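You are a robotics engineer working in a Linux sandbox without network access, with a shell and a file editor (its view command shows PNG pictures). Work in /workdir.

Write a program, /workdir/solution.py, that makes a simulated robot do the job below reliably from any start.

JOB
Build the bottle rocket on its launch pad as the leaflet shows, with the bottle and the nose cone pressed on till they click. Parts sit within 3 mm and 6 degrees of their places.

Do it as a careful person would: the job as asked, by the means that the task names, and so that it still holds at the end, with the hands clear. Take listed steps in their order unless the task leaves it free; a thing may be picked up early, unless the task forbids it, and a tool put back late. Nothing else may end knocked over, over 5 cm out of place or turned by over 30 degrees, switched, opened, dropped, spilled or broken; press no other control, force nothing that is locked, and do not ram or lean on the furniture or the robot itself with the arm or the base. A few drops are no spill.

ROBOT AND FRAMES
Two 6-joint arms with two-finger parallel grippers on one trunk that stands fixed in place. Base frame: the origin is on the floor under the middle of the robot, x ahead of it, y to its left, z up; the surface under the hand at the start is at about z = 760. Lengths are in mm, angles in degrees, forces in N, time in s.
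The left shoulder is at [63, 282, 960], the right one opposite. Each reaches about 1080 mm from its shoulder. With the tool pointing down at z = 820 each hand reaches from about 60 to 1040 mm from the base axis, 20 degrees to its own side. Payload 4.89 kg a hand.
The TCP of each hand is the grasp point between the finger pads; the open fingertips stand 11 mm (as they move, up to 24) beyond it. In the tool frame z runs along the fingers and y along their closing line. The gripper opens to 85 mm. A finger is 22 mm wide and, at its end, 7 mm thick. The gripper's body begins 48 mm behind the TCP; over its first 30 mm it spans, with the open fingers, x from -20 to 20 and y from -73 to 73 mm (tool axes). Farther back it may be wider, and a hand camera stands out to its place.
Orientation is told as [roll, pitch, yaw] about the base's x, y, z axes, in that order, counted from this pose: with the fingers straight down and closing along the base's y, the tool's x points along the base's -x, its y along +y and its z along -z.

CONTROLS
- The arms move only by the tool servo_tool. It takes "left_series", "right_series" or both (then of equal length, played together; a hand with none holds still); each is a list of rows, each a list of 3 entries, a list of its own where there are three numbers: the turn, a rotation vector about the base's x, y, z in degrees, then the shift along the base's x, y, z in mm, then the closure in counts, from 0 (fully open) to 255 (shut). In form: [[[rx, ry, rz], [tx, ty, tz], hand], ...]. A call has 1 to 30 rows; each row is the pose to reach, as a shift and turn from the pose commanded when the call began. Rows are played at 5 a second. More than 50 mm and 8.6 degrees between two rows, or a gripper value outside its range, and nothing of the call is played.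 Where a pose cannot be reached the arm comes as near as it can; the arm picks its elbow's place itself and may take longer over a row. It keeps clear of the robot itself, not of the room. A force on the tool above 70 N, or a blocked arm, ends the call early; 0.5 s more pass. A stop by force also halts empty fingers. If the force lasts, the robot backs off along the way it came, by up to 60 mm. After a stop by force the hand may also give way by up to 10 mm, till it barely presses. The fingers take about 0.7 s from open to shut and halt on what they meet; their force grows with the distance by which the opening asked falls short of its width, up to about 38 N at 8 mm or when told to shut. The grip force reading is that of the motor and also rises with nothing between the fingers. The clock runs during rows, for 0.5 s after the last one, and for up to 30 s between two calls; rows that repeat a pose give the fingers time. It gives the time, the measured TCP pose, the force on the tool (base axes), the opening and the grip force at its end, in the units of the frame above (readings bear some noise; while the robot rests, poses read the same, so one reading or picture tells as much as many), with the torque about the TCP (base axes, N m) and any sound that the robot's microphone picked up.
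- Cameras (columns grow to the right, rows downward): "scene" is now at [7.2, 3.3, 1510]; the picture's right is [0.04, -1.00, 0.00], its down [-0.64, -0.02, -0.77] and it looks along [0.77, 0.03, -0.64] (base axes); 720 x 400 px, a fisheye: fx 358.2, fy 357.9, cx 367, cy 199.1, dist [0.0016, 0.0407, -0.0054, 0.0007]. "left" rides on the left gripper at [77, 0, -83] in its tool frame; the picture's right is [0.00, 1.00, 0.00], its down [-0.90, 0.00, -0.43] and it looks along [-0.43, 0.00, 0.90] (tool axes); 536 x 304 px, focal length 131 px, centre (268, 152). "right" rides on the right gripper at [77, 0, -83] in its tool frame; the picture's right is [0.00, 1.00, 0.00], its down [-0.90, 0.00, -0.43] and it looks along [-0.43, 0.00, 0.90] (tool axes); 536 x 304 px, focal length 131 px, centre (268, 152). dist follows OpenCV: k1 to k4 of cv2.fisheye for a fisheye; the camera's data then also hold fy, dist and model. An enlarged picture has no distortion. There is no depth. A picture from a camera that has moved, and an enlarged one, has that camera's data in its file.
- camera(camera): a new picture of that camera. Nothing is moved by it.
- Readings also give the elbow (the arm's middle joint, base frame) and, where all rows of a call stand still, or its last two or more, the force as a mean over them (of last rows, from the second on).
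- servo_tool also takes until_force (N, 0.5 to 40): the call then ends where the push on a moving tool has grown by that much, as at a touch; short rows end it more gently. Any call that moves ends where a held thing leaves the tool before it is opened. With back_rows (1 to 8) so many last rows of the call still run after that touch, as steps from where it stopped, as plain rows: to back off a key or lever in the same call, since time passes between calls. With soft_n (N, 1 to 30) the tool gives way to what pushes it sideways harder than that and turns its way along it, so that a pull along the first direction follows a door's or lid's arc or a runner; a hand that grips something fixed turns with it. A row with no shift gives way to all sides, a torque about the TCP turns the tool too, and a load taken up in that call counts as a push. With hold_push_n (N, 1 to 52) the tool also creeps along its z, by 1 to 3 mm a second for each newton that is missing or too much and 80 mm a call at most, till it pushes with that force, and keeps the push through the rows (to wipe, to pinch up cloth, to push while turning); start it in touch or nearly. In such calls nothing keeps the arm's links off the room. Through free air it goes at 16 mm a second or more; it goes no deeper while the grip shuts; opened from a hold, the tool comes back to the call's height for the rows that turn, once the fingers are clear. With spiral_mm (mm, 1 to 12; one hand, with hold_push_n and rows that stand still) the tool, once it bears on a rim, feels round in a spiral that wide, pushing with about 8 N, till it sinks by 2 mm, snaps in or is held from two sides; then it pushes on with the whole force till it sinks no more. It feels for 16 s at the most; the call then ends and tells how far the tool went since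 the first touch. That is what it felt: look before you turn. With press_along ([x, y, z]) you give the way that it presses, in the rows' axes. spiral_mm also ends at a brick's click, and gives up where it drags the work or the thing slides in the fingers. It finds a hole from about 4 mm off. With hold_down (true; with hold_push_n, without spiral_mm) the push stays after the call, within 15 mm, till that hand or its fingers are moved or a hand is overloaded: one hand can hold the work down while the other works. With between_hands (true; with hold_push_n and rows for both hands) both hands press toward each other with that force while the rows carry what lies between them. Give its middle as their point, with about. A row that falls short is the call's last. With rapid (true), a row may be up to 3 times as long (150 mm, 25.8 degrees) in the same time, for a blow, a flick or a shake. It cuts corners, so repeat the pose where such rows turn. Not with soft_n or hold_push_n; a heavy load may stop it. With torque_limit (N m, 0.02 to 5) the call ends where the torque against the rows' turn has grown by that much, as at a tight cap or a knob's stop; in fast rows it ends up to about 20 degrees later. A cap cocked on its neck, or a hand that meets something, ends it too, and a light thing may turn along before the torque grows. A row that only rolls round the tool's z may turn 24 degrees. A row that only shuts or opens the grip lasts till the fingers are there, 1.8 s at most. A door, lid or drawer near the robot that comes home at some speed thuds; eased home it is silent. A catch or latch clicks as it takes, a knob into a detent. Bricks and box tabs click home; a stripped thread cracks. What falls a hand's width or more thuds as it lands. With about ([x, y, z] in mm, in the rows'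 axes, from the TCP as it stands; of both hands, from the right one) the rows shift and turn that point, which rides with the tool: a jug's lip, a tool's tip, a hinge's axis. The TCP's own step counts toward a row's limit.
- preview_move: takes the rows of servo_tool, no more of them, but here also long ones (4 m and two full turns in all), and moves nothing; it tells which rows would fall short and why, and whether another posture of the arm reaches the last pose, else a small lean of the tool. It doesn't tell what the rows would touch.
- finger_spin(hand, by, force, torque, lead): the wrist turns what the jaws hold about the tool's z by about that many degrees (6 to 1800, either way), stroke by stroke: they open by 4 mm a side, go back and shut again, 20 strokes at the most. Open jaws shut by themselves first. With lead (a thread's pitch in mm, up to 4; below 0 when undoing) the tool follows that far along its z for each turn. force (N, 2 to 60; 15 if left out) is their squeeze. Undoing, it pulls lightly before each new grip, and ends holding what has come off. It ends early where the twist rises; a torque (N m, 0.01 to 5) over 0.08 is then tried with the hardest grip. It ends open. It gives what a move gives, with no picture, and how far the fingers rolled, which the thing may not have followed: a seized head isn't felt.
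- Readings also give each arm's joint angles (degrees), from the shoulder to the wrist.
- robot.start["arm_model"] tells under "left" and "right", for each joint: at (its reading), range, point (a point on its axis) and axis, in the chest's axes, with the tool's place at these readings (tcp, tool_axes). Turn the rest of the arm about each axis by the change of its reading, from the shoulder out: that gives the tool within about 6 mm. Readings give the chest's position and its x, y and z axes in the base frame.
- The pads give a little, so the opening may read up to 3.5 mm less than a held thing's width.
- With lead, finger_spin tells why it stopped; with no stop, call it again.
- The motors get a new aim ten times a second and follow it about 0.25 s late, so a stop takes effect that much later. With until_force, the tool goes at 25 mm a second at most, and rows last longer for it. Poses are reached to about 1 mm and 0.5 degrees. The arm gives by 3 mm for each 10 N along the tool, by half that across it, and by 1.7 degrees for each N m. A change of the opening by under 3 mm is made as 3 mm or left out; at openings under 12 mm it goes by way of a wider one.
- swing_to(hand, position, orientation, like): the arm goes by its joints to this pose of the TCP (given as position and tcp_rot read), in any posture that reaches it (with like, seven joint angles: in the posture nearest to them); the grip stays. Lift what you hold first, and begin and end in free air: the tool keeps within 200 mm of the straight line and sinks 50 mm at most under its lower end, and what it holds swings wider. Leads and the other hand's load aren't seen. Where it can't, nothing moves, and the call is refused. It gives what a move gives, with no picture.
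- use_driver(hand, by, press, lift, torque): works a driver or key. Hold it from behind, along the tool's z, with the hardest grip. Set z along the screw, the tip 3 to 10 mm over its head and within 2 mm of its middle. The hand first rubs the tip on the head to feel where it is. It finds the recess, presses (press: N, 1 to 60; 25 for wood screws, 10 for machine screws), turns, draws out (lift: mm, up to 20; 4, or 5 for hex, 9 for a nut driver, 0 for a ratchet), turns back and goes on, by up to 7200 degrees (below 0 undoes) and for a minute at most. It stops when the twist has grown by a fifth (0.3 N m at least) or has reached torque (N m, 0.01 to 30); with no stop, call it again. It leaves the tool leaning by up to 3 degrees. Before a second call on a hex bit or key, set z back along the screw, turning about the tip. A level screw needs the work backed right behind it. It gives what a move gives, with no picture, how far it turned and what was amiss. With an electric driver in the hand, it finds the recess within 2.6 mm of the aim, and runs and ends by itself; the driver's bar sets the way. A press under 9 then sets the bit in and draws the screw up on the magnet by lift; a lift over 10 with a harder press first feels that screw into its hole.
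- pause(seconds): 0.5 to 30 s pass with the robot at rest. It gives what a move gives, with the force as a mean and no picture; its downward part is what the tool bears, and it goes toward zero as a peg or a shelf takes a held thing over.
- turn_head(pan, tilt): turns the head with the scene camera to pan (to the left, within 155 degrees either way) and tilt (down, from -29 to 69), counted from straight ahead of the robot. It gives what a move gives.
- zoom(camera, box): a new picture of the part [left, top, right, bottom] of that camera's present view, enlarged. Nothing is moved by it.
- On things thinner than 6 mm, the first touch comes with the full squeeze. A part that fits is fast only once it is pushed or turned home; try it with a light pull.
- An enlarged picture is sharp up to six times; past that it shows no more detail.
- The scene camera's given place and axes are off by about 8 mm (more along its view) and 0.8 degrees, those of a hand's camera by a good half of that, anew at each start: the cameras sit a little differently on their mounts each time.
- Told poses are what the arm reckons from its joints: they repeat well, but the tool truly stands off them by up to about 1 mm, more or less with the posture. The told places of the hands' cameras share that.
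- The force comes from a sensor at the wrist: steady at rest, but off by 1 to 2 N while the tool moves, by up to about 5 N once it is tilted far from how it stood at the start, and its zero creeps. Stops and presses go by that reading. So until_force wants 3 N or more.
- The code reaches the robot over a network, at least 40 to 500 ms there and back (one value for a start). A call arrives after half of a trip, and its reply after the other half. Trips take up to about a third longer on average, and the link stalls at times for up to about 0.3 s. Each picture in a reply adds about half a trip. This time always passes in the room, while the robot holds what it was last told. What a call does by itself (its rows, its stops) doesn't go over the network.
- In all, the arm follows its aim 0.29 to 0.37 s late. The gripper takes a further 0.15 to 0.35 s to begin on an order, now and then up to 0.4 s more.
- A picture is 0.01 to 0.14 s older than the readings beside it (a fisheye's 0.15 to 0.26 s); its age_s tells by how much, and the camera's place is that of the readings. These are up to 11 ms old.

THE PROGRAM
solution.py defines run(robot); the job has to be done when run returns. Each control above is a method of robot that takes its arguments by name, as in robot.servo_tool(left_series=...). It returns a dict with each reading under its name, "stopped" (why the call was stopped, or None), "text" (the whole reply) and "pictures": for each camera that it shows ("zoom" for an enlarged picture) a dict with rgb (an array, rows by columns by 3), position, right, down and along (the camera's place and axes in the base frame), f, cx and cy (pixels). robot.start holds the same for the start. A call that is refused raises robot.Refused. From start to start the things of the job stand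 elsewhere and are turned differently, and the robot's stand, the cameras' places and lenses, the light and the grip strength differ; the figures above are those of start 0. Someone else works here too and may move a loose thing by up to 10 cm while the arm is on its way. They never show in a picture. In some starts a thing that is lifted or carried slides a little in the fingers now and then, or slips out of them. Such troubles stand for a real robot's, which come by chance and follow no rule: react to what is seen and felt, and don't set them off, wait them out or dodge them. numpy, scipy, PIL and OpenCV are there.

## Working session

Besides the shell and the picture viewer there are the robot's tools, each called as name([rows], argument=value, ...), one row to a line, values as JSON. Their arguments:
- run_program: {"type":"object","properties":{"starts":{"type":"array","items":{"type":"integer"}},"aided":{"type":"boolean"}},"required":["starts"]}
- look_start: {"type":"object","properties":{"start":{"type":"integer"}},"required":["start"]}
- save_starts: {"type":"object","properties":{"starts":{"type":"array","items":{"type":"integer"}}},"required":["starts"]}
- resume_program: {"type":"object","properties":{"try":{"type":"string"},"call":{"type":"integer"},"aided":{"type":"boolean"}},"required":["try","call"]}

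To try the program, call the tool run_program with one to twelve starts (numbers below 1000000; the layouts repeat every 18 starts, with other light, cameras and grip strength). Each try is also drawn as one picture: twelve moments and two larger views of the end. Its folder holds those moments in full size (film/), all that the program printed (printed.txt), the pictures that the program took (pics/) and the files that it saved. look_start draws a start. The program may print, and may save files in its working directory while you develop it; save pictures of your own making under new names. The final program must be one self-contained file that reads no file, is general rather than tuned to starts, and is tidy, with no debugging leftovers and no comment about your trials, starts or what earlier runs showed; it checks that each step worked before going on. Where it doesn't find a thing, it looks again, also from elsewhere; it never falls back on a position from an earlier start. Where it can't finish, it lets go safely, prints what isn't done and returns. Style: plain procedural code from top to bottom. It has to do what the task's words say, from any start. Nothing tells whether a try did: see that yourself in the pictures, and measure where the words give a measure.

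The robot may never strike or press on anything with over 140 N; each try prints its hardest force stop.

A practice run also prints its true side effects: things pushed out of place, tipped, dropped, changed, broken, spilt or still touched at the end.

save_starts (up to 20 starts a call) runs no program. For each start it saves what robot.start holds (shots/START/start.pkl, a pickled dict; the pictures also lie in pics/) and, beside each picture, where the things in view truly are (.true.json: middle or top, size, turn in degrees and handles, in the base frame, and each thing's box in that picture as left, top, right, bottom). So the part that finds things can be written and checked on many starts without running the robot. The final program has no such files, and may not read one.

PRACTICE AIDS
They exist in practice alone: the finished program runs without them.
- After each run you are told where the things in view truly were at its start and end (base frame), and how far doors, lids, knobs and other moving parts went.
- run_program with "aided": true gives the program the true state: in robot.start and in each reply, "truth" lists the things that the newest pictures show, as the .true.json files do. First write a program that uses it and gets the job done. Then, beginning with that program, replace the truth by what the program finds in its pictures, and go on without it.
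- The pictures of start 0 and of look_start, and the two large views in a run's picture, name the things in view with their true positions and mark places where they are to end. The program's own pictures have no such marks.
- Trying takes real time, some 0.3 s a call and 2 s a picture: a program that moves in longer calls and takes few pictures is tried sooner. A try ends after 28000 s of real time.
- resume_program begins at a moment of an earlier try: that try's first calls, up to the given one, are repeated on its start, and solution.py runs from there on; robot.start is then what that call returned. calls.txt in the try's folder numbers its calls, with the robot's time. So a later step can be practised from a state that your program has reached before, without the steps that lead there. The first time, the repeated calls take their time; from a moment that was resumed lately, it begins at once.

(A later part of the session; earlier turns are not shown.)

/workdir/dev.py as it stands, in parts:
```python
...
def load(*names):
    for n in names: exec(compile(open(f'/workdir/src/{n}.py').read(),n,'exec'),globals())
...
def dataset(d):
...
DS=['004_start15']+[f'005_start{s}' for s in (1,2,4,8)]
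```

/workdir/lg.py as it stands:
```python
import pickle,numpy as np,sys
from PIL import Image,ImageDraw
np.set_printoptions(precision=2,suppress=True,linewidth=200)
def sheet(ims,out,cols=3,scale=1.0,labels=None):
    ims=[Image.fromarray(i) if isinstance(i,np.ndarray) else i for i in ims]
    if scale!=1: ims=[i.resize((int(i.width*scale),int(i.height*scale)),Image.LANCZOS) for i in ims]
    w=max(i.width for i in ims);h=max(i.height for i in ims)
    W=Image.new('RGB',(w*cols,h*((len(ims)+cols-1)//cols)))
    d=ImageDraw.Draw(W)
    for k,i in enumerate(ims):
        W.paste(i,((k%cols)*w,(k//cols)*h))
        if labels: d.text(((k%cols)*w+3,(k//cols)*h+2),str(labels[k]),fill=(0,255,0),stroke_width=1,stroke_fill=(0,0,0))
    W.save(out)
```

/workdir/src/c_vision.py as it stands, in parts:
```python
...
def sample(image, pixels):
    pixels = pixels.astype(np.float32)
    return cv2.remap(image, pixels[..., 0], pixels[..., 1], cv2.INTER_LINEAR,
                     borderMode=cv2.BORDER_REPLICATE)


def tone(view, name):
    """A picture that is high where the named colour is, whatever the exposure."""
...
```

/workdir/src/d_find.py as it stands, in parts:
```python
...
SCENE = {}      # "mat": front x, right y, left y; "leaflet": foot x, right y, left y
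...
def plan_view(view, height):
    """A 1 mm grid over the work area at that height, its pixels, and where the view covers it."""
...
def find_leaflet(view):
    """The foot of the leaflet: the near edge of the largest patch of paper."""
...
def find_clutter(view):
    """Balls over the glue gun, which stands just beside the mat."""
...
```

```bash
cd /workdir && cat src/a_head.py src/b_models.py src/c_vision.py
```

```text
"""Build the bottle rocket: collar, two red fins, two yellow fins, bottle, nose cone.

Lengths are in mm, angles in degrees. A pose is a 4 x 4 matrix. Parts are found by
fitting the outlines of their models to the pictures of the hand cameras.
"""
import itertools

import cv2
import numpy as np
from scipy.spatial.transform import Rotation

X, Y, Z = np.eye(3)


# ---------------------------------------------------------------- poses

def shift(x, y=0.0, z=0.0):
    pose = np.eye(4)
    pose[:3, 3] = x if np.ndim(x) else (x, y, z)
    return pose


def turn(axis, angle=1.0):
    pose = np.eye(4)
    pose[:3, :3] = Rotation.from_rotvec(np.asarray(axis, float) * angle, degrees=True).as_matrix()
    return pose


def inv(pose):
    return np.linalg.inv(pose)


def apply(pose, points):
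    return np.asarray(points, float) @ pose[:3, :3].T + pose[:3, 3]


def rotvec(pose):
    return Rotation.from_matrix(pose[:3, :3]).as_rotvec(degrees=True)


def norm(v):
    return np.linalg.norm(v, axis=-1)


def heading(v):
    return np.degrees(np.arctan2(v[1], v[0]))


def wrap(angle, period=360.0):
    return (angle + period / 2) % period - period / 2


def angle_between(a, b):
    return np.degrees(np.arctan2(norm(np.cross(a, b)), np.dot(a, b)))


def pointing(yaw=0.0, lean=0.0):
    """Tool turned by yaw, its fingers leaning from straight down toward that heading."""
    return turn(Z, yaw) @ turn(Y, 180.0 - lean)


# ---------------------------------------------------------------- the parts and the gripper

def box(xs, ys, zs):
    return np.array(list(itertools.product(xs, ys, zs)), float)


def lathe(*profile):
    """A round convex body from pairs of radius and height."""
    a = np.linspace(0, 2 * np.pi, 48, endpoint=False)
    return np.vstack([np.c_[r * np.cos(a), r * np.sin(a), np.full(len(a), z)] for r, z in profile])


def four_times(pieces):
    return [apply(turn(Z, a), piece) for a in (0, 90, 180, 270) for piece in pieces]


def fingertip(opening):
    """How far the finger pads reach beyond the TCP."""
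    return 24.6 - 13.5 * (opening / 85.0) ** 2.5


def finger_pieces(opening):
    half, tip, pieces = opening / 2 + 0.1, fingertip(opening), []
    corner = [(6.2 + 4.75 * np.cos(a), 4.75 - 4.75 * np.sin(a)) for a in np.linspace(0, np.pi / 2, 5)]
    back = ((3, 6.4), (12, 6.4), (13.55, 11.7), (13.55, 36), (3, 36))
    for side in (1, -1):
        pieces.append(np.array([(e * x, side * (half + y), tip - z) for x, z in corner + [(10.95, 36)]
                                for y in (0, 6.6) for e in (1, -1)]))
        pieces.append(np.array([(x, side * (half + y), tip - z) for y, z in back for x in (6.9, -6.9)]))
    return pieces


TABLE, BOARD = 760.0, 769.0
MOUNT = shift(77, 0, -83) @ turn(Y, -25.5) @ turn(Z, 90)

# Each part's frame has its origin at the foot of the part as it stands in the rocket, z up.
DECK = 28.9
PAD = [lathe((62, 0), (62, DECK - 2.7), (59.3, DECK)), lathe((10, DECK), (10, 83), (8, 85))]
PEG_TOP = [lathe((8.1, 85))]
SLOT = [box((19, 29.33), (s * 5.43, s * 7.88), (43.45,)) for s in (1, -1)] \
    + [box((26.95, 29.33), (s * 3.06, s * 7.88), (43.45,)) for s in (1, -1)] \
    + [box((19, 21), (-7.88, 7.88), (43.45,))]
COLLAR_TOP = [lathe((20.6, 45))] + four_times(SLOT)
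COLLAR = [lathe((20.6, 0), (20.6, 45))] + four_times([box((19, 29.33), (-7.88, 7.88), (0, 43.45))])
# A fin's origin is under the middle of its spine; x points to its tip.
FIN = [box((-2.38, 2.38), (-4.72, 4.72), (0, 40.4)),
       np.array([(x, y, z) for x, z in ((1.4, 3), (1.9, 40.4), (16, 62), (49.9, 20.1), (49.9, 0))
                 for y in (-2.37, 2.37)])]
CONE = [lathe((28.55, 0), (28.55, 20), (28.1, 30), (26.3, 40), (23.3, 50), (19.5, 58), (15.3, 64),
              (11.1, 68), (7.3, 70.5), (0, 72))]
LABEL_RADIUS, LABEL_ENDS = 26.4, (60.0, 125.0)
LABEL = [lathe(*[(LABEL_RADIUS, z) for z in LABEL_ENDS])]

# For keeping clear, everything is a set of balls: rows of x, y, z and radius.
BALLS = {
    "pad": np.array([(0, 0, z, 11) for z in (45, 60, 75)] + [(0, 0, 0, 40)]
                    + [(*p, 17) for p in lathe((47, 14))[::3]]),
    "collar": np.array([(0, 0, 22, 27)] + [(*p, 10) for p in lathe((21, 9), (21, 22), (21, 36))[::12]]),
    "fin": np.array([(x, 0, z, 6) for x, z in ((1, 5), (1, 20), (1, 36), (9, 46), (16, 56), (26, 43),
                                               (36, 30), (45, 18), (45, 5), (23, 5), (18, 28))]),
    "bottle": np.array([(0, 0, 10, 14), (0, 0, 25, 16), (0, 0, 42, 21)]
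                       + [(0, 0, z, 27) for z in (62, 77, 92, 107, 122)] + [(*p, 10) for p in lathe((16, 138))[::6]]),
    "cone": np.array([(0, 0, 10, 30), (0, 0, 26, 29), (0, 0, 40, 26), (0, 0, 54, 18)]),
}


def gripper_balls(opening):
    half, tip = opening / 2, fingertip(opening)
    side = [(x, half + 3, tip - z, 5) for x in (-6.5, 6.5) for z in (5, 14, 24, 34)]
    side += [(0, half + 8, tip - z, 7.5) for z in (13, 23, 33)]
    side += [(0, half + 13, tip - 44, 13), (0, half + 17, tip - 58, 16), (0, half / 2 + 33, -70, 20),
             (0, 20, -70, 21)]
    body = [(0, 0, -105, 42), (0, 0, -150, 45), (0, 0, -195, 48), (79, 0, -92, 27), (55, 0, -115, 18)]
    return np.array(side + [(x, -y, z, r) for x, y, z, r in side] + body)


def balls_at(pose, balls):
    return np.c_[apply(pose, balls[:, :3]), balls[:, 3]]


# ---------------------------------------------------------------- pictures

def project(view, points):
    q = apply(inv(view["camera"]), points)
    return q[..., :2] / np.maximum(q[..., 2:], 1.0) * view["f"] + view["centre"]


def on_level(view, pixels, height):
    """Where the rays through these pixels reach that height."""
    q = (np.asarray(pixels, float) - view["centre"]) / view["f"]
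    rays = np.concatenate([q, np.ones_like(q[..., :1])], -1) @ view["camera"][:3, :3].T
    eye = view["camera"][:3, 3]
    return eye + rays * (height - eye[2]) / np.minimum(rays[..., 2:], -0.05)


def sample(image, pixels):
    pixels = pixels.astype(np.float32)
    return cv2.remap(image, pixels[..., 0], pixels[..., 1], cv2.INTER_LINEAR,
                     borderMode=cv2.BORDER_REPLICATE)


def tone(view, name):
    """A picture that is high where the named colour is, whatever the exposure."""
    if name not in view:
        r, g, b = cv2.split(cv2.GaussianBlur(view["rgb"].astype(np.float32), (0, 0), 0.7))
        high, low = np.maximum(np.maximum(r, g), b), np.minimum(np.minimum(r, g), b)
        view[name] = {
            "red": lambda: (r - np.maximum(g, b)) / (r + 20),
            "yellow": lambda: (np.minimum(r, 1.6 * g) - b) / (r + 20),
            "blue": lambda: (b - r) / (b + 20),
            "not blue": lambda: (r - b) / (b + 20),
            "pink": lambda: (np.minimum(r, b) - g) / (r + 20),
            "teal": lambda: (np.minimum(g, 1.2 * b) - r - 2 * np.maximum(b - g, 0)) / (high + 20),
            "grey": lambda: low / (high + 10),
            "white": lambda: low / np.percentile(low, 99.5),
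            "dark": lambda: 1 - high / np.percentile(high, 70),
        }[name]().astype(np.float32)
    return view[name]


def hidden_by_fingers(view, points):
    """Which points lie behind the fingers of the camera's own hand."""
    to_tool = inv(view["tool"])
    eye = apply(to_tool, view["camera"][:3, 3])
    rays = apply(to_tool, points) - eye + 1e-9
    hidden = np.zeros(len(rays), bool)
    half, tip = view["opening"] / 2, fingertip(view["opening"])
    for low, high in (((-12, half + 0.5, -90), (12, half + 7, tip + 1)),
                      ((-12, half + 5, -90), (12, half + 14, tip - 7)),
                      ((-20, half + 1, -90), (20, half + 32, tip - 35)),
                      ((-30, 0, -150), (30, 75, -50))):
        for side in (1, -1):
            a, b = ((np.multiply(c, (1, side, 1)) - eye) / rays for c in (low, high))
            enter, leave = np.minimum(a, b).max(1), np.maximum(a, b).min(1)
            hidden |= (enter < leave) & (enter < 1) & (leave > 0)
    return hidden


def silhouette(view, pieces, pose):
    mask = np.zeros(view["rgb"].shape[:2], np.uint8)
    for piece in pieces:
        hull = cv2.convexHull((project(view, apply(pose, piece)) * 16).astype(np.int32))
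        cv2.fillConvexPoly(mask, hull, 1, shift=4)
    return mask


def outline(view, pieces, pose):
    """Points of the model on its outline in this view, with the outward normals in the picture."""
    points, normals = [], []
    for piece in pieces:
        pixels = project(view, apply(pose, piece))
        a = cv2.convexHull(pixels.astype(np.float32), returnPoints=False).ravel()
        b = np.roll(a, -1)
        sides = pixels[b] - pixels[a]
        lengths = norm(sides) + 1e-9
        ends = np.cumsum(lengths)
        marks = np.arange(1.0, ends[-1], max(3.0, ends[-1] / 500))
        k = np.searchsorted(ends, marks)
        part = (1 - (ends[k] - marks) / lengths[k])[:, None]
        points.append(piece[a[k]] * (1 - part) + piece[b[k]] * part)
        normals.append(sides[k, ::-1] * (1, -1) / lengths[k, None])
    points, normals = np.vstack(points), np.vstack(normals)
    pixels = project(view, apply(pose, points))
    size = np.array(view["rgb"].shape[1::-1])
    keep = ((pixels > 3) & (pixels < size - 4)).all(1)
    keep &= sample(silhouette(view, pieces, pose), (pixels + 2.5 * normals)[None])[0] == 0
    return points[keep], normals[keep]


def find_edges(image, pixels, normals, reach):
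    """For each pixel: how far along its normal the picture falls most steeply, and by how much."""
    steps = np.arange(-reach - 3, reach + 3.01, 0.5)
    profile = sample(image, pixels[:, None] + normals[:, None] * steps[:, None])
    fall = profile[:, :-4] - profile[:, 4:]
    steps = steps[2:-2]
    k = (fall * np.exp(-0.5 * (steps / (reach + 1)) ** 2))[:, 4:-4].argmax(1) + 4
    rows, near = np.arange(len(k))[:, None], k[:, None] + np.arange(-4, 5)
    peak = np.maximum(fall[rows, near] - 0.5 * fall[rows, k[:, None]], 0) + 1e-9
    drop = profile[rows, k[:, None] - 3] - profile[rows, k[:, None] + 7]
    return (peak * steps[near]).sum(1) / peak.sum(1), drop[:, 0]


def fit(views, layers, pose, spread, reach=4.0, fingers_hide=True):
    """Move a model till its outlines lie on the edges in the views.

    layers are pairs of convex pieces and their colour. spread tells how far the pose may be
    off along and about its own axes; reach is how far edges are sought at first.
    Returns the pose and the share of the outlines that found an edge.
    """
    start, spread = pose, np.asarray(spread, float)
    for reach in np.maximum(reach * np.array([1, 1, 0.6, 0.35, 0.2, 0.1, 0.1]), 0.5):
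        rows, gaps, scales, strong = [], [], [], []
        for view, (pieces, colour) in itertools.product(views, layers):
            points, normals = outline(view, pieces, pose)
            if fingers_hide and len(points):
                seen = ~hidden_by_fingers(view, apply(pose, points))
                points, normals = points[seen], normals[seen]
            if len(points) < 5:
                continue
            pixels = project(view, apply(pose, points))
            per_mm = view["f"] / max(np.median(apply(inv(view["camera"]) @ pose, points)[:, 2]), 30)
            width = max(2.0, np.round(reach * per_mm))
            gap, drop = find_edges(tone(view, colour), pixels, normals, width)
            nudges = [shift(a * 0.01) for a in (X, Y, Z)] + [turn(a, 0.01) for a in (X, Y, Z)]
            rows.append(np.stack([((project(view, apply(pose @ n, points)) - pixels) * normals).sum(1)
                                  for n in nudges], 1) / 0.01)
            gaps.append(gap)
            scales.append(np.full(len(gap), max(0.7, width / 3)))
            strong.append(drop > 0.1)
        if not rows:
            return start, 0.0
        rows, gaps, scales, strong = map(np.concatenate, (rows, gaps, scales, strong))
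        moved = inv(start) @ pose
        moved, step = np.r_[moved[:3, 3], rotvec(moved)], np.zeros(6)
        for _ in range(6):
            weight = strong / (1 + ((gaps - rows @ step) / scales) ** 2) / (2 * scales) ** 2
            step = np.linalg.solve((rows.T * weight) @ rows + np.diag(spread ** -2),
                                   (rows.T * weight) @ gaps - moved / spread ** 2)
        pose = pose @ shift(step[:3]) @ turn(step[3:])
    return pose, float(np.mean(strong & (abs(gaps - rows @ step) < 1.5)))
```

```bash
cd /workdir && cat src/d_find.py dev.py t6.py
```

```text
# ---------------------------------------------------------------- finding things in a picture

SCENE = {}      # "mat": front x, right y, left y; "leaflet": foot x, right y, left y
THINGS = {}     # name: balls of what stands on the table
FREE = (3, 3, 3, 3, 3, 3)
STANDING = (5, 5, 0.3, 0.05, 0.05, 8)


def kind_of(name):
    return "fin" if "fin" in name else name


def colour_of(name):
    return {"cone": "red", "bottle": "blue", "collar": "white", "pad": "grey"}.get(name, name.split()[0])


def layers_of(name, view, pose):
    kind = kind_of(name)
    if kind == "bottle":
        height = apply(inv(pose), view["camera"][:3, 3])[2]
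        rims = [z for z, way in zip(LABEL_ENDS, (-1, 1)) if (height - z) * way > 8]
        return [(LABEL, "blue")] + [([lathe((LABEL_RADIUS, z))], "not blue") for z in rims]
    if kind == "pad":
        return [(PAD, "grey"), (PEG_TOP, "white")]
    return [({"collar": COLLAR_TOP, "fin": FIN, "cone": CONE}[kind], colour_of(name))]


def measure(view, name, pose, spread, reach=4.0):
    return fit([view], layers_of(name, view, pose), pose, spread, reach)


def in_work_area(points):
    x, y = np.asarray(points)[..., 0], np.asarray(points)[..., 1]
    front, right, left = SCENE["mat"]
    foot, leaflet_right, leaflet_left = SCENE.get("leaflet", (np.inf, 0, 0))
    on_leaflet = (x > foot) & (y > leaflet_right - 10) & (y < leaflet_left + 10)
    return (x > front - 300) & (x < front + 330) & (y > right - 60) & (y < left + 60) & ~on_leaflet


def plan_view(view, height):
    """A 1 mm grid over the work area at that height, its pixels, and where the view covers it."""
    front, right, left = SCENE["mat"]
    xs, ys = np.arange(front - 300, front + 400), np.arange(right - 150, left + 150)
    grid = np.stack(np.broadcast_arrays(xs[:, None], ys, height), -1)
    pixels = project(view, grid)
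    return grid, pixels, ((pixels > 0) & (pixels < np.array(view["rgb"].shape[1::-1]) - 1)).all(-1)


def ring_mean(image, inner, outer):
    r = np.hypot(*np.mgrid[-outer:outer + 1, -outer:outer + 1])
    kernel = ((r >= inner) & (r <= outer)).astype(np.float32)
    return cv2.filter2D(image, -1, kernel / kernel.sum())


def peaks(score, grid, least, count=3):
    score, found = score.copy(), []
    while len(found) < count and score.max() > least:
        i, j = np.unravel_index(score.argmax(), score.shape)
        found.append((float(score[i, j]), grid[i, j]))
        score[max(i - 40, 0):i + 40, max(j - 40, 0):j + 40] = 0
    return found


def find_mat(views):
    points = []
    for view in views:
        pink = cv2.erode((tone(view, "pink") > 0.15).astype(np.uint8), np.ones((3, 3)))
        points.append(on_level(view, np.argwhere(pink)[:, ::-1], TABLE))
    points = np.vstack(points)
    points = points[norm(points[:, :2]) < 1400]
    if len(points) < 300:
        return None
    front = np.percentile(points[:, 0], 1)
    return (front, *np.percentile(points[points[:, 0] < front + 200, 1], (0.5, 99.5)))


def find_leaflet(view):
    """The foot of the leaflet: the near edge of the largest patch of paper."""
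    grid, pixels, covered = plan_view(view, TABLE)
    paper = (sample(tone(view, "grey"), pixels) > 0.68) & (sample(tone(view, "white"), pixels) > 0.5)
    paper = cv2.morphologyEx((paper & covered).astype(np.uint8), cv2.MORPH_CLOSE, np.ones((7, 7)))
    paper = cv2.morphologyEx(paper, cv2.MORPH_OPEN, np.ones((25, 9)))
    count, labels, stats, _ = cv2.connectedComponentsWithStats(paper)
    if count < 2:
        return None
    patch = labels == 1 + stats[1:, cv2.CC_STAT_AREA].argmax()
    columns = np.flatnonzero(patch.any(0))
    edge = grid[patch.argmax(0)[columns], columns]
    foot = np.median(edge[:, 0])
    ys = edge[abs(edge[:, 0] - foot) < 12, 1]
    return (foot, ys.min(), ys.max()) if len(ys) > 150 else None


def find_clutter(view):
    """Balls over the glue gun, which stands just beside the mat."""
    teal = cv2.erode((tone(view, "teal") > 0.25).astype(np.uint8), np.ones((3, 3)))
    points = on_level(view, np.argwhere(teal)[:, ::-1], TABLE + 70)
    points = points[(points[:, 0] < SCENE["mat"][0] + 330)]
    cells = np.unique(np.round(points / 15), axis=0) * 15
    return np.c_[cells, np.full(len(cells), 38.0)]


def spot_pad(view):
    grid, pixels, covered = plan_view(view, TABLE + DECK - 2)
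    white = sample(tone(view, "white"), pixels)
    grey = ((sample(tone(view, "grey"), pixels) > 0.7) & (white > 0.25) & (white < 0.82) & covered).astype(np.float32)
    score = (ring_mean(grey, 0, 58) - ring_mean(grey, 66, 78)) * in_work_area(grid)
    return [(s, shift(p[0], p[1], TABLE)) for s, p in peaks(score, grid, 0.35)]


def spot_collar(view):
    found = []
    for level in (BOARD, TABLE):
        grid, pixels, covered = plan_view(view, level + 45)
        white = sample(tone(view, "white"), pixels) * covered
        around = np.maximum(ring_mean(white, 0, 11), ring_mean(white, 23, 34))
        score = (ring_mean(white, 16, 19) - around) * in_work_area(grid)
        score *= ring_mean(covered.astype(np.float32), 0, 30) > 0.98
        for s, p in peaks(score, grid, 0.12):
            poses = [shift(p[0], p[1], level) @ turn(Z, a) for a in range(-45, 45, 5)]
            lit = [tone(view, "white")[silhouette(view, COLLAR_TOP, q) > 0].mean() for q in poses]
            found.append((s, poses[np.argmax(lit)]))
    return found


def resting_poses(kind):
    """How a part may stand or lie, with its middle over the origin."""
    if kind == "cone":
        return [shift(0, 0, BOARD)]
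    if kind == "fin":
        return [turn(Z, a) @ shift(-20, 0, BOARD) for a in range(0, 360, 10)]
    lying = shift(0, 0, BOARD + 24) @ turn(Y, 92) @ shift(0, 0, -np.mean(LABEL_ENDS))
    return [shift(0, 0, BOARD)] + [turn(Z, a) @ lying for a in range(0, 180, 10)]


def spot_coloured(view, name):
    """Match each patch of the part's colour with the part's silhouettes."""
    kind, colour = kind_of(name), colour_of(name)
    pieces, least, most = {"fin": (FIN, 150, 3500), "cone": (CONE, 1500, 9000), "bottle": (LABEL, 1300, 9000)}[kind]
    mask = (tone(view, colour) > {"red": 0.5, "yellow": 0.57, "blue": 0.25}[colour]).astype(np.uint8)
    if colour == "yellow":
        mask &= tone(view, "red") < 0.4
    found = []
    for contour in cv2.findContours(mask, cv2.RETR_EXTERNAL, cv2.CHAIN_APPROX_SIMPLE)[0]:
        if cv2.contourArea(contour) < 20:
            continue
        contour = contour if kind == "fin" else cv2.convexHull(contour)
        patch = cv2.drawContours(np.zeros_like(mask), [contour], 0, 1, -1)
        middle = np.argwhere(patch).mean(0)[::-1]
        place = on_level(view, middle, TABLE + 40)
        area = patch.sum() * (apply(inv(view["camera"]), place)[2] / view["f"]) ** 2
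        if not least < area < most * 2:
            continue
        matches = []
        for rest in resting_poses(kind):
            centre = apply(rest, np.vstack(pieces).mean(0))
            pose = shift(on_level(view, middle, centre[2]) - centre) @ rest
            moments = cv2.moments(silhouette(view, pieces, pose), True)
            if moments["m00"] and in_work_area(apply(pose, np.vstack(pieces).mean(0))):
                drawn = np.array([moments["m10"], moments["m01"]]) / moments["m00"]
                pose = shift(on_level(view, middle, centre[2]) - on_level(view, drawn, centre[2])) @ pose
                model = silhouette(view, pieces, pose)
                matches.append((np.count_nonzero(model & patch) / np.count_nonzero(model | patch), pose))
        found += [m for m in sorted(matches, key=lambda m: -m[0])[:3] if m[0] > 0.45]
    return found


def spot(view, name):
    """Rough poses at which the part may be, the likeliest first."""
    found = spot_pad(view) if name == "pad" else spot_collar(view) if name == "collar" else spot_coloured(view, name)
    return [pose for _, pose in sorted(found, key=lambda f: -f[0])]


def stars_point_up(view, pose):
    """From -1 to 1: whether the stars on the label point along z, as they do toward the bottle's base."""
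    eye = apply(inv(pose), view["camera"][:3, 3])
    arcs, zs = np.meshgrid(np.arange(-30, 30, 0.4), np.arange(LABEL_ENDS[0] + 1, LABEL_ENDS[1] - 1, 0.4))
    a = np.arctan2(eye[1], eye[0]) + arcs / LABEL_RADIUS
    skin = np.stack([LABEL_RADIUS * np.cos(a), LABEL_RADIUS * np.sin(a), zs], -1)
    blue = sample(tone(view, "blue"), project(view, apply(pose, skin)))
    count, labels, stats, _ = cv2.connectedComponentsWithStats((blue < 0.5 * np.median(blue)).astype(np.uint8))
    rim = set(np.r_[labels[0], labels[-1], labels[:, 0], labels[:, -1]])
    votes = []
    for k in set(range(1, count)) - rim:
        if 150 < stats[k, cv2.CC_STAT_AREA] < 900:
            star = (zs + 1j * arcs)[labels == k]
            star -= star.mean()
            votes.append((star ** 5).sum().real / (abs(star) ** 5).sum())
    return float(np.mean(votes)) if len(votes) >= 2 else 0.0


def recognise(view, name):
    """Exact poses of the parts of that name in a close view, the best fitting first."""
    found = []
    for pose in spot(view, name)[:9]:
        upright = pose[2, 2] > 0.9
        if name == "bottle" and not upright:
            pose, share = measure(view, name, pose, (5, 5, 5, 8, 8, 0.01), 6)
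            pose, share = measure(view, name, pose, (2, 2, 2, 3, 3, 0.01), 2)
            up = stars_point_up(view, pose)
            pose = pose if up > 0 else pose @ shift(0, 0, sum(LABEL_ENDS)) @ turn(X, 180)
            share *= abs(up) > 0.15
        else:
            pose, share = measure(view, name, pose, STANDING, 6 if name == "pad" else 4)
            if name == "cone":
                lower = measure(view, name, shift(0, 0, TABLE - BOARD) @ pose, STANDING, 6)
                pose, share = max((pose, share), lower, key=lambda f: f[1])
        found.append((share, pose))
    best = []
    for share, pose in sorted(found, key=lambda f: -f[0]):
        if share > 0.5 and all(norm(middle_of(name, pose) - middle_of(name, q)) > 25 for q in best):
            best.append(pose)
            LAST.append(share)
    return best


def middle_of(name, pose):
    return apply(pose, {"pad": (0, 0, 35), "collar": (0, 0, 28), "fin": (18, 0, 28), "bottle": (0, 0, 92),
                        "cone": (0, 0, 34)}[kind_of(name)])


import pickle,sys,glob
import numpy as np
from lg import sheet
from PIL import Image
def load(*names):
    for n in names: exec(compile(open(f'/workdir/src/{n}.py').read(),n,'exec'),globals())
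load('a_head','b_models','c_vision')
def mkview(l,mount=None):
    c=l['pic']; A=np.array([c['right'],c['down'],c['along']]).T
    U,_,V=np.linalg.svd(A); A=U@V
    tool=np.eye(4); tool[:3,:3]=A@MOUNT[:3,:3].T; tool[:3,3]=l['pose'][0]
    return dict(rgb=c['rgb'],f=c['f'],centre=np.array([c['cx'],c['cy']])-.5,tool=tool,camera=tool@(MOUNT if mount is None else mount),opening=l.get('w',85.))
def draw(view,layers,pose,k=2,im=None,col=(0,255,0)):
    if im is None: im=cv2.resize(view['rgb'],None,fx=k,fy=k,interpolation=cv2.INTER_CUBIC)
    for pieces,c in layers:
        P,n=outline(view,pieces,pose)
        if not len(P): continue
        hid=hidden_by_fingers(view,apply(pose,P))
        for (u,v),h in zip(project(view,apply(pose,P)),hid):
            cv2.circle(im,(int(round((u+.5)*k-.5)),int(round((v+.5)*k-.5))),0 if k<2 else 1,(0,255,255) if h else col,-1)
    return im
np.set_printoptions(precision=2,suppress=True,linewidth=200)
def calib(l):
    v=mkview(l); P=[apply(inv(MOUNT),p) for p in finger_pieces(v['opening'])]
    p,q=fit([v],[(P,'dark')],v['camera'],(3,3,5,.35,.35,.35),8,False)
    return MOUNT@inv(inv(v['camera'])@p)
def dataset(d):
    L=pickle.load(open(f'runs/{d}/log.pkl','rb')); T=[t for l in L for t in (l.get('truth') or [])]
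    if d.startswith('004'):
        J=pickle.load(open('joint.pkl','rb')); M={h:MOUNT@shift(J[d,h][:3])@turn(J[d,h][3:]) for h in('left','right')}
    else: M={h:calib([l for l in L if l['tag']=='finger' and l['hand']==h][0]) for h in('left','right')}
    V=[]
    for l in L:
        if 'hand' in l:
            v=mkview(l,M[l['hand']]); v['tag']=l['tag']; v['hand']=l['hand']; v['truth']=l['truth']; V.append(v)
    return V,T
DS=['004_start15']+[f'005_start{s}' for s in (1,2,4,8)]
from dev import *
import dev,time
dev.LAST=LAST=[]
load('d_find'); from dev import *
TN={'pad':'launch pad','collar':'fin collar','red fin':'rocket fin','yellow fin':'rocket fin','cone':'nose cone','bottle':'rocket bottle'}
CEN={'pad':(0,0,42.5),'collar':(0,0,22.5),'fin':(24.1,0,31),'cone':(0,0,36),'bottle':(0,0,73.5)}
def err(name,pose,T):
    c=apply(pose,CEN[kind_of(name)]); t=min([t for t in T if t['name']==TN[name]],key=lambda t:norm(c-t['centre']))
    y=wrap(heading(pose[:3,0])-t['yaw'],90 if name=='collar' else 360) if 'fin' in name or name=='collar' else 0
    return np.r_[c-t['centre'],y].round(1).tolist()
if __name__=='__main__':
  for d in DS[1:]:
    V,T=dataset(d); SCENE.clear()
    SCENE['mat']=find_mat([mkview(dict(pic=p,pose=(st[h+'_position'],))) for st in [pickle.load(open(f'shots/{d[9:]}/start.pkl','rb'))] for h in('left','right') for p in [st['pictures'][h]]])
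    print(d,np.array(SCENE['mat']))
    for v in V:
        if v['tag']=='survey':
            lf=find_leaflet(v); print(' leaflet',np.array(lf),len(find_clutter(v))); SCENE['leaflet']=lf if 'leaflet' not in SCENE else (lf[0],min(lf[1],SCENE['leaflet'][1]),max(lf[2],SCENE['leaflet'][2]))
    for v in V:
        names={'survey':['pad','collar','red fin','yellow fin'] if v['hand']=='left' else ['cone','bottle'],'collar':['collar'],'fins':['red fin','yellow fin'],'pad':['pad'],'bot':['bottle'],'cone':['cone']}.get(v['tag'],[])
        for n in names:
            t=time.time(); LAST.clear()
            r=spot(v,n) if v['tag']=='survey' else recognise(v,n)
            if v['tag']=='survey': print('  s',n,[round(float(norm(np.array(err(n,p,T)[:2])))) for p in r],round(time.time()-t,1))
            else: print('  ',n,[err(n,p,T) for p in r],np.round(LAST,2),round(time.time()-t,1), round(stars_point_up(v,r[0]),2) if n=='bottle' and r else '')
```

```bash
cd /workdir && cat lib0.py body.py lg.py
```

```text
import numpy as np, pickle, time
from scipy.spatial.transform import Rotation as Rot
R0=np.diag([-1.,1,-1])
def ori(yaw=0,pitch=0,roll=0): return Rot.from_euler('xyz',[roll,pitch,yaw],degrees=True).as_matrix()@R0
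S={}
LOG=[]
def note(r):
    if 'left_position' in r or 'right_position' in r:
        for k,v in r.items():
            if k not in('pictures',): S[k]=v
    return r
def pose(h):
    return np.array(S[h+'_position'],float), Rot.from_euler('xyz',S[h+'_tcp_rot'],degrees=True).as_matrix()@R0
GR={'left':0,'right':0}
def move(robot,h,p,R=None,grip=None,step=45,**kw):
    p0,Ra=pose(h)
    if R is None: R=Ra
    if grip is not None: GR[h]=grip
    rv=Rot.from_matrix(R@Ra.T).as_rotvec(degrees=True); d=np.array(p)-p0
    n=max(1,int(np.ceil(max(np.linalg.norm(d)/step,np.linalg.norm(rv)/8))))
    rows=[[(rv*(i+1)/n).tolist(),(d*(i+1)/n).tolist(),GR[h]] for i in range(n)]
    rows.append(rows[-1])
    r=note(robot.servo_tool(**{h+'_series':rows},**kw))
    return r
def project(pic,P):
    d=np.asarray(P,float)-pic['position']
    x,y,z=d@pic['right'],d@pic['down'],d@pic['along']
    if pic.get('model')=='fisheye':
        r=np.hypot(x,y); th=np.arctan2(r,z); k=pic['dist']
        td=th*(1+k[0]*th**2+k[1]*th**4+k[2]*th**6+k[3]*th**8)
        return np.stack([pic['cx']+pic['f']*td*x/r,pic['cy']+pic['fy']*td*y/r],-1)
    return np.stack([pic['cx']+pic['f']*x/z,pic['cy']+pic['f']*y/z],-1)
def campic(h):
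    p,R=pose(h)
    return dict(position=p+R@[77,0,-83],right=R@[0,1,0],down=R@[-.902,0,-.432],along=R@[-.432,0,.902],f=130.6,cx=268,cy=152)
def zoomat(robot,h,P,k=6,tag=''):
    u,v=project(campic(h),P); w,hh=268/k,152/k
    u=np.clip(u,w,536-w); v=np.clip(v,hh,304-hh)
    r=robot.zoom(camera=h,box=[float(u-w),float(v-hh),float(u+w),float(v+hh)])
    pic=r['pictures']['zoom']
    LOG.append(dict(tag=tag,hand=h,pose=pose(h),pic=pic,truth=r.get('truth')))
    return pic
def dump(): pickle.dump(LOG,open('log.pkl','wb'))
def thing(tr,name): return [t for t in tr if t['name']==name]
def joints(h,p,R):
    s=1 if h=='left' else -1
    z=R[:,2]; W=np.asarray(p,float)-242*z-[60,420*s,960]
    psi=np.arctan2(W[1],W[0])+s*np.arcsin(134/np.hypot(W[0],W[1]))
    f=np.array([np.cos(psi),np.sin(psi),0]); n=np.array([-f[1],f[0],0])
    e=np.cross(z,n); e/=np.linalg.norm(e)
    K=W-100*e; a,b=K@f,K[2]; d=np.hypot(a,b)
    c=(d*d-425**2-392.2**2)/(2*425*392.2)
    q3=np.arccos(np.clip(c,-1,1))
    q2=np.arctan2(a,b)-np.arctan2(392.2*np.sin(q3),425+392.2*np.cos(q3))
    q4=q2+q3+np.arctan2(e[2],e@f)
    q5=np.arccos(-s*z@n)
    q6=-s*np.arctan2(e@R[:,1],-e@R[:,0])
    return np.degrees([-s*psi,q2,0,q3,q4,q5,q6]),817.2-d,K[2]+960

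def viewpose(P,yaw,dist,tilt):
    """tool pose whose camera looks at P from dist, the view tilted from the vertical"""
    R=ori(yaw,25.6-tilt)
    c=np.asarray(P,float)-dist*(R@[-.432,0,.902])
    return c-R@[77,0,-83],R
def run(robot):
    note(robot.start); tr=robot.start['truth']
    note(robot.turn_head(pan=0,tilt=42))
    move(robot,'left',[520,330,1000],ori(0,0)); move(robot,'right',[520,-330,1000],ori(0,0))
    r=robot.camera(camera='scene'); LOG.append(dict(tag='scene',pic=r['pictures']['scene'],truth=r['truth']))
    r=robot.zoom(camera='scene',box=[227,70,507,300]); LOG.append(dict(tag='scenez',pic=r['pictures']['zoom'],truth=r['truth']))
    tr=tr+r['truth']
    col=np.array(thing(tr,'fin collar')[0]['centre']); pad=np.array(thing(tr,'launch pad')[0]['centre'])
    fin=np.mean([t['centre'] for t in thing(tr,'rocket fin')],0)
    cone=np.array(thing(tr,'nose cone')[0]['centre']); bot=np.array(thing(tr,'rocket bottle')[0]['centre'])
    for g,k in ((0,3.2),(200,6)):
        for h in ('left','right'):
            if g: move(robot,h,pose(h)[0],grip=g)
        note(robot.pause(seconds=1))
        for h in ('left','right'):
            p,R=pose(h); zoomat(robot,h,p+R@[5,0,0],k,'finger'); LOG[-1]['w']=S[h+'_grip_width']
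    GR['left']=GR['right']=0
    def see(h,P,yaw,dist,tilt,ks,tag,pitch=0):
        while True:
            R=ori(yaw,pitch); d=Rot.from_euler('z',yaw,degrees=True).apply([np.sin(np.radians(tilt)),0,-np.cos(np.radians(tilt))])
            p=np.asarray(P,float)-dist*d-R@[77,0,-83]; q,m,_=joints(h,p,R)
            if m>6 or tilt>50: break
            tilt+=3; pitch-=2
        if m<5 or p[2]<875: print('skip',tag,yaw,m,p); return
        move(robot,h,p,R); note(robot.pause(seconds=.5))
        for k in ks: zoomat(robot,h,P,k,tag)
    see('left',[pad[0]-20,pad[1]+150,770],0,340,15,(1.6,),'survey')
    c=col+[0,0,20]
    see('left',c,-60,200,30,(5,),'collar'); see('left',c,60,200,30,(5,),'collar');see('left',c,0,180,10,(5,),'collar')
    see('left',fin,0,210,25,(3.5,),'fins')
    see('left',pad,-20,230,25,(3,),'pad')
    move(robot,'left',[520,330,1000],ori(0,0))
    see('right',[pad[0]-20,pad[1]-170,770],0,340,15,(1.6,),'survey')
    if thing(tr,'rocket bottle')[0]['tilt']>45:
        see('right',bot,0,230,20,(2.8,),'bot'); see('right',bot,60,240,30,(2.8,),'bot'); see('right',bot,-45,240,30,(2.8,),'bot')
    else: see('right',bot,0,260,45,(3,),'bot')
    see('right',cone,0,250,40,(4,),'cone')
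    see('right',pad,30,240,35,(3,),'pad')
    dump()
import pickle,numpy as np,sys
from PIL import Image,ImageDraw
np.set_printoptions(precision=2,suppress=True,linewidth=200)
def sheet(ims,out,cols=3,scale=1.0,labels=None):
    ims=[Image.fromarray(i) if isinstance(i,np.ndarray) else i for i in ims]
    if scale!=1: ims=[i.resize((int(i.width*scale),int(i.height*scale)),Image.LANCZOS) for i in ims]
    w=max(i.width for i in ims);h=max(i.height for i in ims)
    W=Image.new('RGB',(w*cols,h*((len(ims)+cols-1)//cols)))
    d=ImageDraw.Draw(W)
    for k,i in enumerate(ims):
        W.paste(i,((k%cols)*w,(k//cols)*h))
        if labels: d.text(((k%cols)*w+3,(k//cols)*h+2),str(labels[k]),fill=(0,255,0),stroke_width=1,stroke_fill=(0,0,0))
    W.save(out)
```

```bash
cd /workdir && python -c "
from dev import *
ims=[];labs=[]
for d in DS[1:]:
    V,T=dataset(d)
    for v in V:
        if v['tag']=='survey': ims.append(v['rgb']); labs.append(d+v['hand'])
sheet(ims,'o.png',cols=2,labels=labs,scale=1.2)
"; ls start0/pics; nproc; free -g
```

```text
000_left.json
000_left.png
000_right.json
000_right.png
000_scene.json
000_scene.png
2
               total        used        free      shared  buff/cache   available
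Mem:               3           0           3           0           0           3
Swap:              0           0           0
```

View /workdir/o.png

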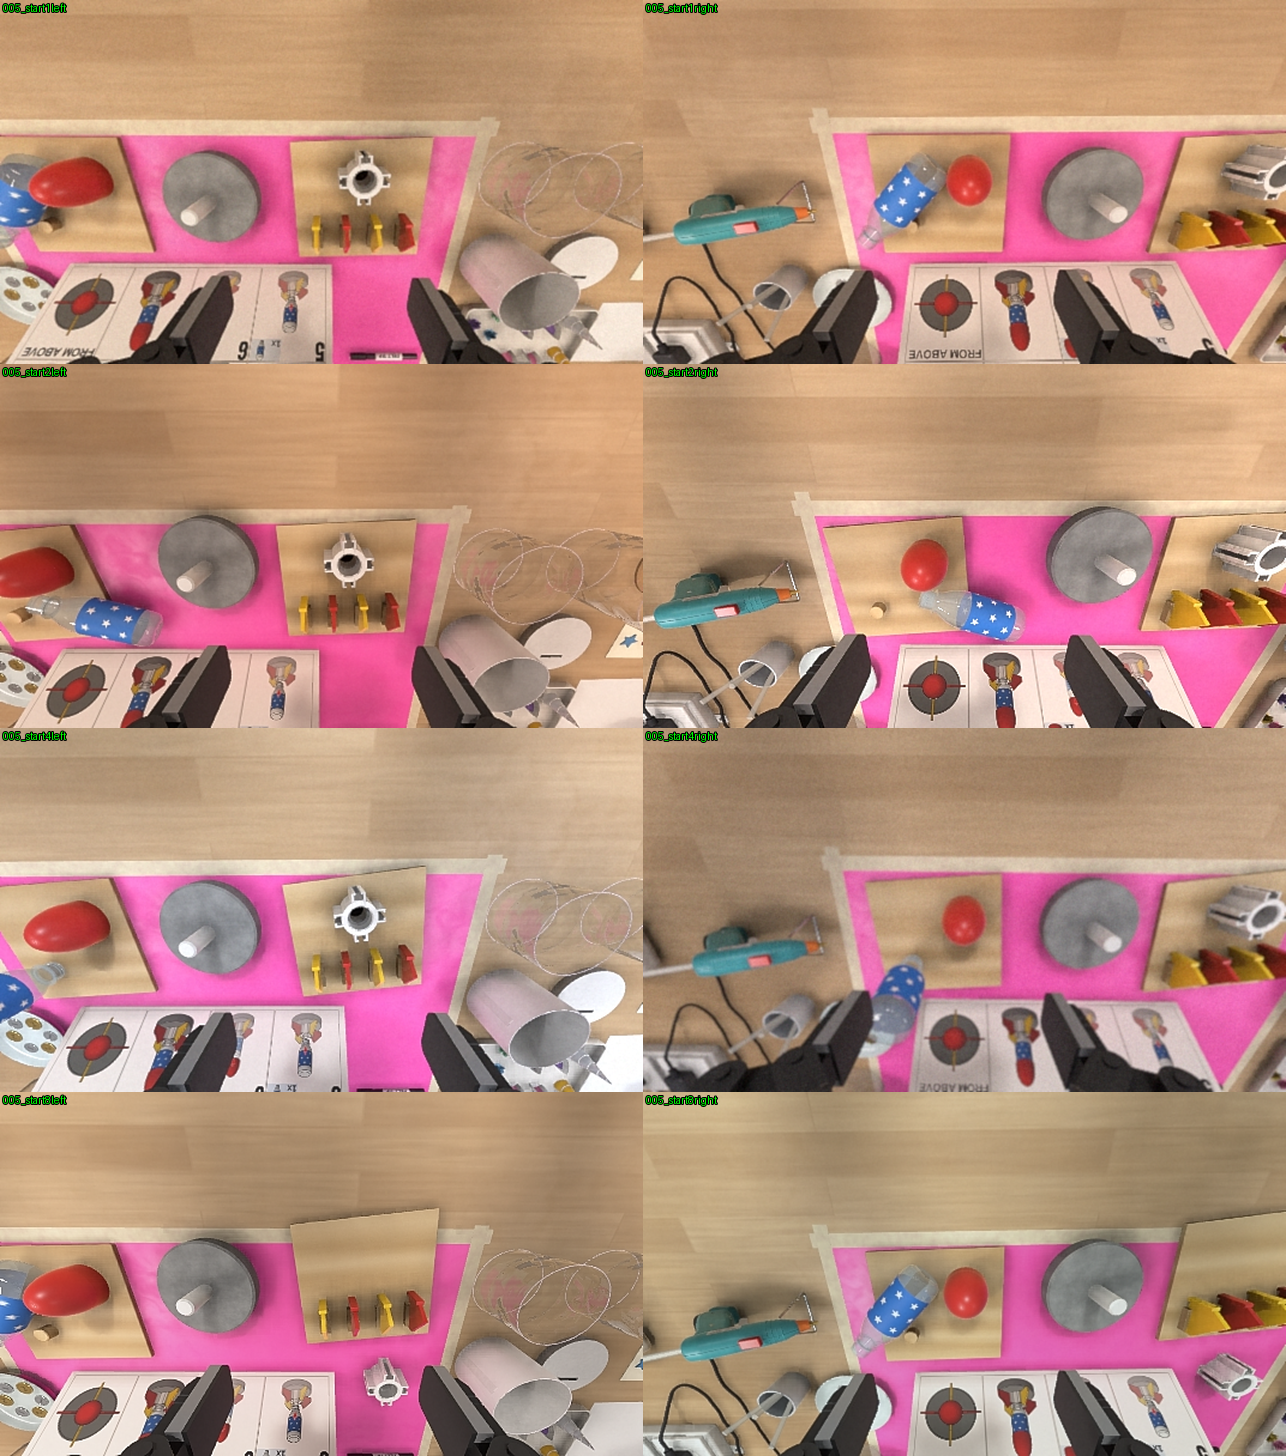

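View /workdir/start0/pics/000_scene.png

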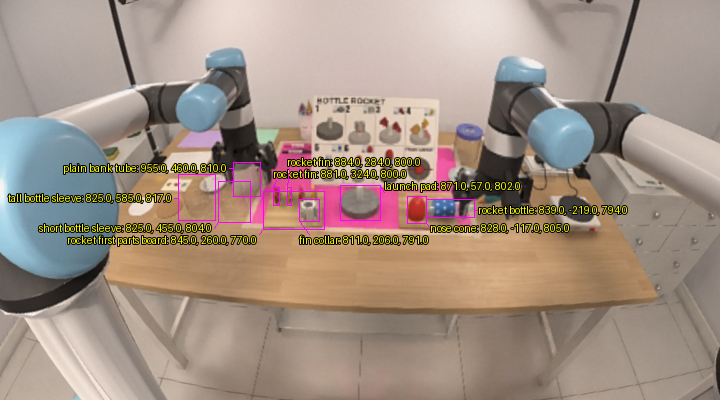

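```bash
cd /workdir && python - <<'E'
import re
s=open('src/d_find.py').read()
a=s.index('def find_leaflet'); b=s.index('def find_clutter')
s=s[:a]+'''def find_leaflet(views):
    """The foot of the leaflet: the nearest long strip of paper behind the mat's edge."""
    paper = False
    for view in views:
        grid, pixels, covered = plan_view(view, TABLE)
        paper |= covered & (sample(tone(view, "grey"), pixels) > 0.62) & (sample(tone(view, "white"), pixels) > 0.5)
    strips = cv2.morphologyEx(paper.astype(np.uint8), cv2.MORPH_CLOSE, np.ones((5, 9)))
    strips = cv2.morphologyEx(strips, cv2.MORPH_OPEN, np.ones((5, 201)))
    rows = np.flatnonzero(strips.any(1) & (grid[:, 0, 0] > SCENE["mat"][0] + 100))
    if not len(rows):
        return None
    ys = grid[0, strips[rows[0]:rows[0] + 10].any(0), 1]
    return grid[rows[0], 0, 0], ys.min(), ys.max()


'''+s[b:]
open('src/d_find.py','w').write(s)
s=open('t6.py').read()
a=s.index("    for v in V:\n        if v['tag']=='survey':"); b=s.index("    for v in V:\n        names")
s=s[:a]+"    SCENE['leaflet']=find_leaflet([v for v in V if v['tag']=='survey']); print(' leaflet',np.array(SCENE['leaflet']),[len(find_clutter(v)) for v in V if v['tag']=='survey'])\n"+s[b:]
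open('t6.py','w').write(s)
E
python t6.py
```

```text
005_start1 [ 778.54 -281.68  382.64]
 leaflet [941.54 418.32 532.32] [0, 21]
  s pad [3, 278, 244] 0.1
  s collar [1, 4, 503, 489, 328, 338] 0.3
  s red fin [366, 362, 393, 313, 356, 314, 313, 7, 5, 4, 394, 391, 9] 0.1
  s yellow fin [4, 2, 3, 13, 3, 5] 0.0
   collar [[0.2, 0.6, 0.4, 0.2]] [0.94] 0.3 
   collar [[-0.2, 0.8, 0.4, 0.2]] [0.95] 0.3 
   collar [[0.4, 0.9, 0.2, 0.2]] [0.97] 0.3 
   red fin [[-0.0, 1.0, -0.1, 0.5], [-0.3, 1.7, -0.1, 3.4]] [0.96 0.73] 0.1 
   yellow fin [[0.4, 1.1, 0.0, -0.4], [0.4, -0.5, -0.1, -3.0]] [0.85 0.69] 0.1 
   pad [[0.9, 0.9, 0.4, 0.0]] [0.95] 0.1 
  s cone [1] 0.0
  s bottle [6, 6, 7] 0.0
   bottle [[0.1, -0.3, 0.5, 0.0]] [1.] 0.1 0.63
   bottle [[0.1, 1.6, -1.9, 0.0]] [0.98] 0.1 0.6
   bottle [[0.5, -0.4, 0.2, 0.0]] [0.76] 0.1 0.56
   cone [[0.4, -0.4, 0.1, 0.0]] [1.] 0.0 
   pad [[0.9, 0.2, 0.3, 0.0]] [0.96] 0.1 
005_start2 [ 626.8  -239.53  391.21]
 leaflet [805.8  417.47 540.47] [0, 25]
  s pad [3, 274] 0.1
  s collar [1, 4, 513, 497, 515, 532] 0.3
  s red fin [355, 356, 355, 398, 7, 381, 2, 395, 1, 408, 408, 405, 4, 10, 16] 0.1
  s yellow fin [3, 1, 3, 4, 14, 13] 0.0
   collar [[0.2, -0.8, 0.8, -0.4]] [0.94] 0.3 
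   collar [[0.1, -0.3, 0.7, -0.4]] [0.94] 0.3 
   collar [[0.2, -0.5, 0.6, -0.4]] [0.95] 0.3 
   red fin [[0.4, -0.7, -0.0, -0.3], [0.5, 1.1, -0.1, 2.6]] [0.95 0.85] 0.1 
   yellow fin [[0.7, 0.6, 0.0, -1.4], [1.1, -1.7, -0.1, -4.0]] [0.85 0.69] 0.1 
   pad [[0.3, -0.4, 1.0, 0.0]] [0.77] 0.1 
  s cone [1] 0.0
  s bottle [5, 4, 8] 0.0
   bottle [[-0.2, 0.3, -0.6, 0.0]] [0.83] 0.1 0.69
   bottle [[-0.5, 0.2, -0.9, 0.0]] [0.78] 0.1 0.61
   bottle [[-0.3, 0.2, -0.7, 0.0]] [0.99] 0.1 0.68
   cone [[-0.8, 0.4, 0.3, 0.0]] [1.] 0.0 
   pad [[-0.6, 0.5, 0.4, 0.0]] [0.8] 0.1 
005_start4 [ 729.81 -283.09  392.84]
 leaflet [ 862.81 -339.09  -71.09] [0, 24]
  s pad [5, 294, 389] 0.1
  s collar [0, 2, 214, 206, 272, 280] 0.3
  s red fin [318, 318, 318, 1] 0.1
  s yellow fin [2, 4, 16, 3, 15, 6] 0.0
   collar [[-0.0, -0.2, 0.6, 0.2]] [0.94] 0.3 
   collar [[-0.3, -0.1, 0.5, 0.3]] [0.94] 0.3 
   collar [[0.0, -0.3, 0.5, 0.2]] [0.94] 0.3 
   red fin [] [] 0.0 
   yellow fin [[0.1, -1.0, 0.0, -0.5], [1.1, -1.4, -0.1, -3.6]] [0.88 0.73] 0.1 
   pad [[0.8, 0.1, 0.4, 0.0]] [0.92] 0.1 
  s cone [1] 0.0
  s bottle [20] 0.0
   bottle [] [] 0.0 
   cone [[0.5, 0.4, 0.1, 0.0]] [1.] 0.0 
   pad [[1.1, 0.7, 0.3, 0.0]] [0.96] 0.1 
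005_start8 [ 624.73 -385.45  286.34]
 leaflet [ 767.73 -535.45 -340.45] [0, 30]
  s pad [6, 302, 396] 0.1
  s collar [10, 1, 525, 281, 276, 521] 0.3
  s red fin [324, 324, 325, 415, 417, 417, 6, 4, 5, 3, 7, 15] 0.1
  s yellow fin [2, 2, 4, 11, 4, 6] 0.0
   collar [[0.1, 0.3, 0.7, -0.2]] [0.93] 0.3 
   collar [[0.5, 0.5, 0.8, -0.2]] [0.91] 0.3 
   collar [[0.2, 0.5, 1.1, -0.2]] [0.96] 0.3 
   red fin [[1.2, 0.9, -0.1, 3.0]] [0.79] 0.1 
   yellow fin [[0.9, 0.5, 0.1, -0.7], [1.3, -1.1, -0.1, -3.7]] [0.92 0.75] 0.1 
   pad [[0.3, 0.2, 0.7, 0.0]] [0.83] 0.1 
  s cone [1] 0.0
  s bottle [4, 5, 5] 0.0
   bottle [[-1.8, 1.0, 0.6, 0.0]] [1.] 0.1 0.69
   bottle [[-1.8, 2.0, -2.6, 0.0]] [0.94] 0.1 0.6
   bottle [[-1.3, 1.1, -0.6, 0.0]] [0.75] 0.1 0.62
   cone [[-1.6, 0.6, -0.2, 0.0]] [0.93] 0.0 
   pad [[-1.4, 0.1, 0.1, 0.0]] [0.81] 0.1 
```

```bash
cd /workdir && python - <<'E'
s=open('src/c_vision.py').read()
s=s.replace('''"red": lambda: (r - np.maximum(g, b)) / (r + 20),''','''"red": lambda: (r - g - 1.5 * np.maximum(b - g, 0)) / (r + 20),''')
open('src/c_vision.py','w').write(s)
E
cat > t7.py <<'E'
from dev import *
import dev
load('d_find'); from dev import *
ims=[];labs=[]
for d in DS[1:]:
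    V,T=dataset(d)
    for v in V:
        if v['tag']=='fins' or (v['tag']=='survey' and v['hand']=='left'):
            r,y,g=tone(v,'red'),tone(v,'yellow'),tone(v,'grey')
            im=v['rgb']//2
            im[(r>0.42)]=(255,0,0); im[(y>0.55)&(r<.42)]=(255,255,0); im[(g>0.72)&(tone(v,'white')>.5)]=(255,255,255)
            ims.append(im); labs.append(d)
            if v['tag']=='fins': ims.append(v['rgb']); labs.append('')
sheet(ims,'o.png',cols=3,labels=labs)
E
python t7.py
```

```text
(no output)
```

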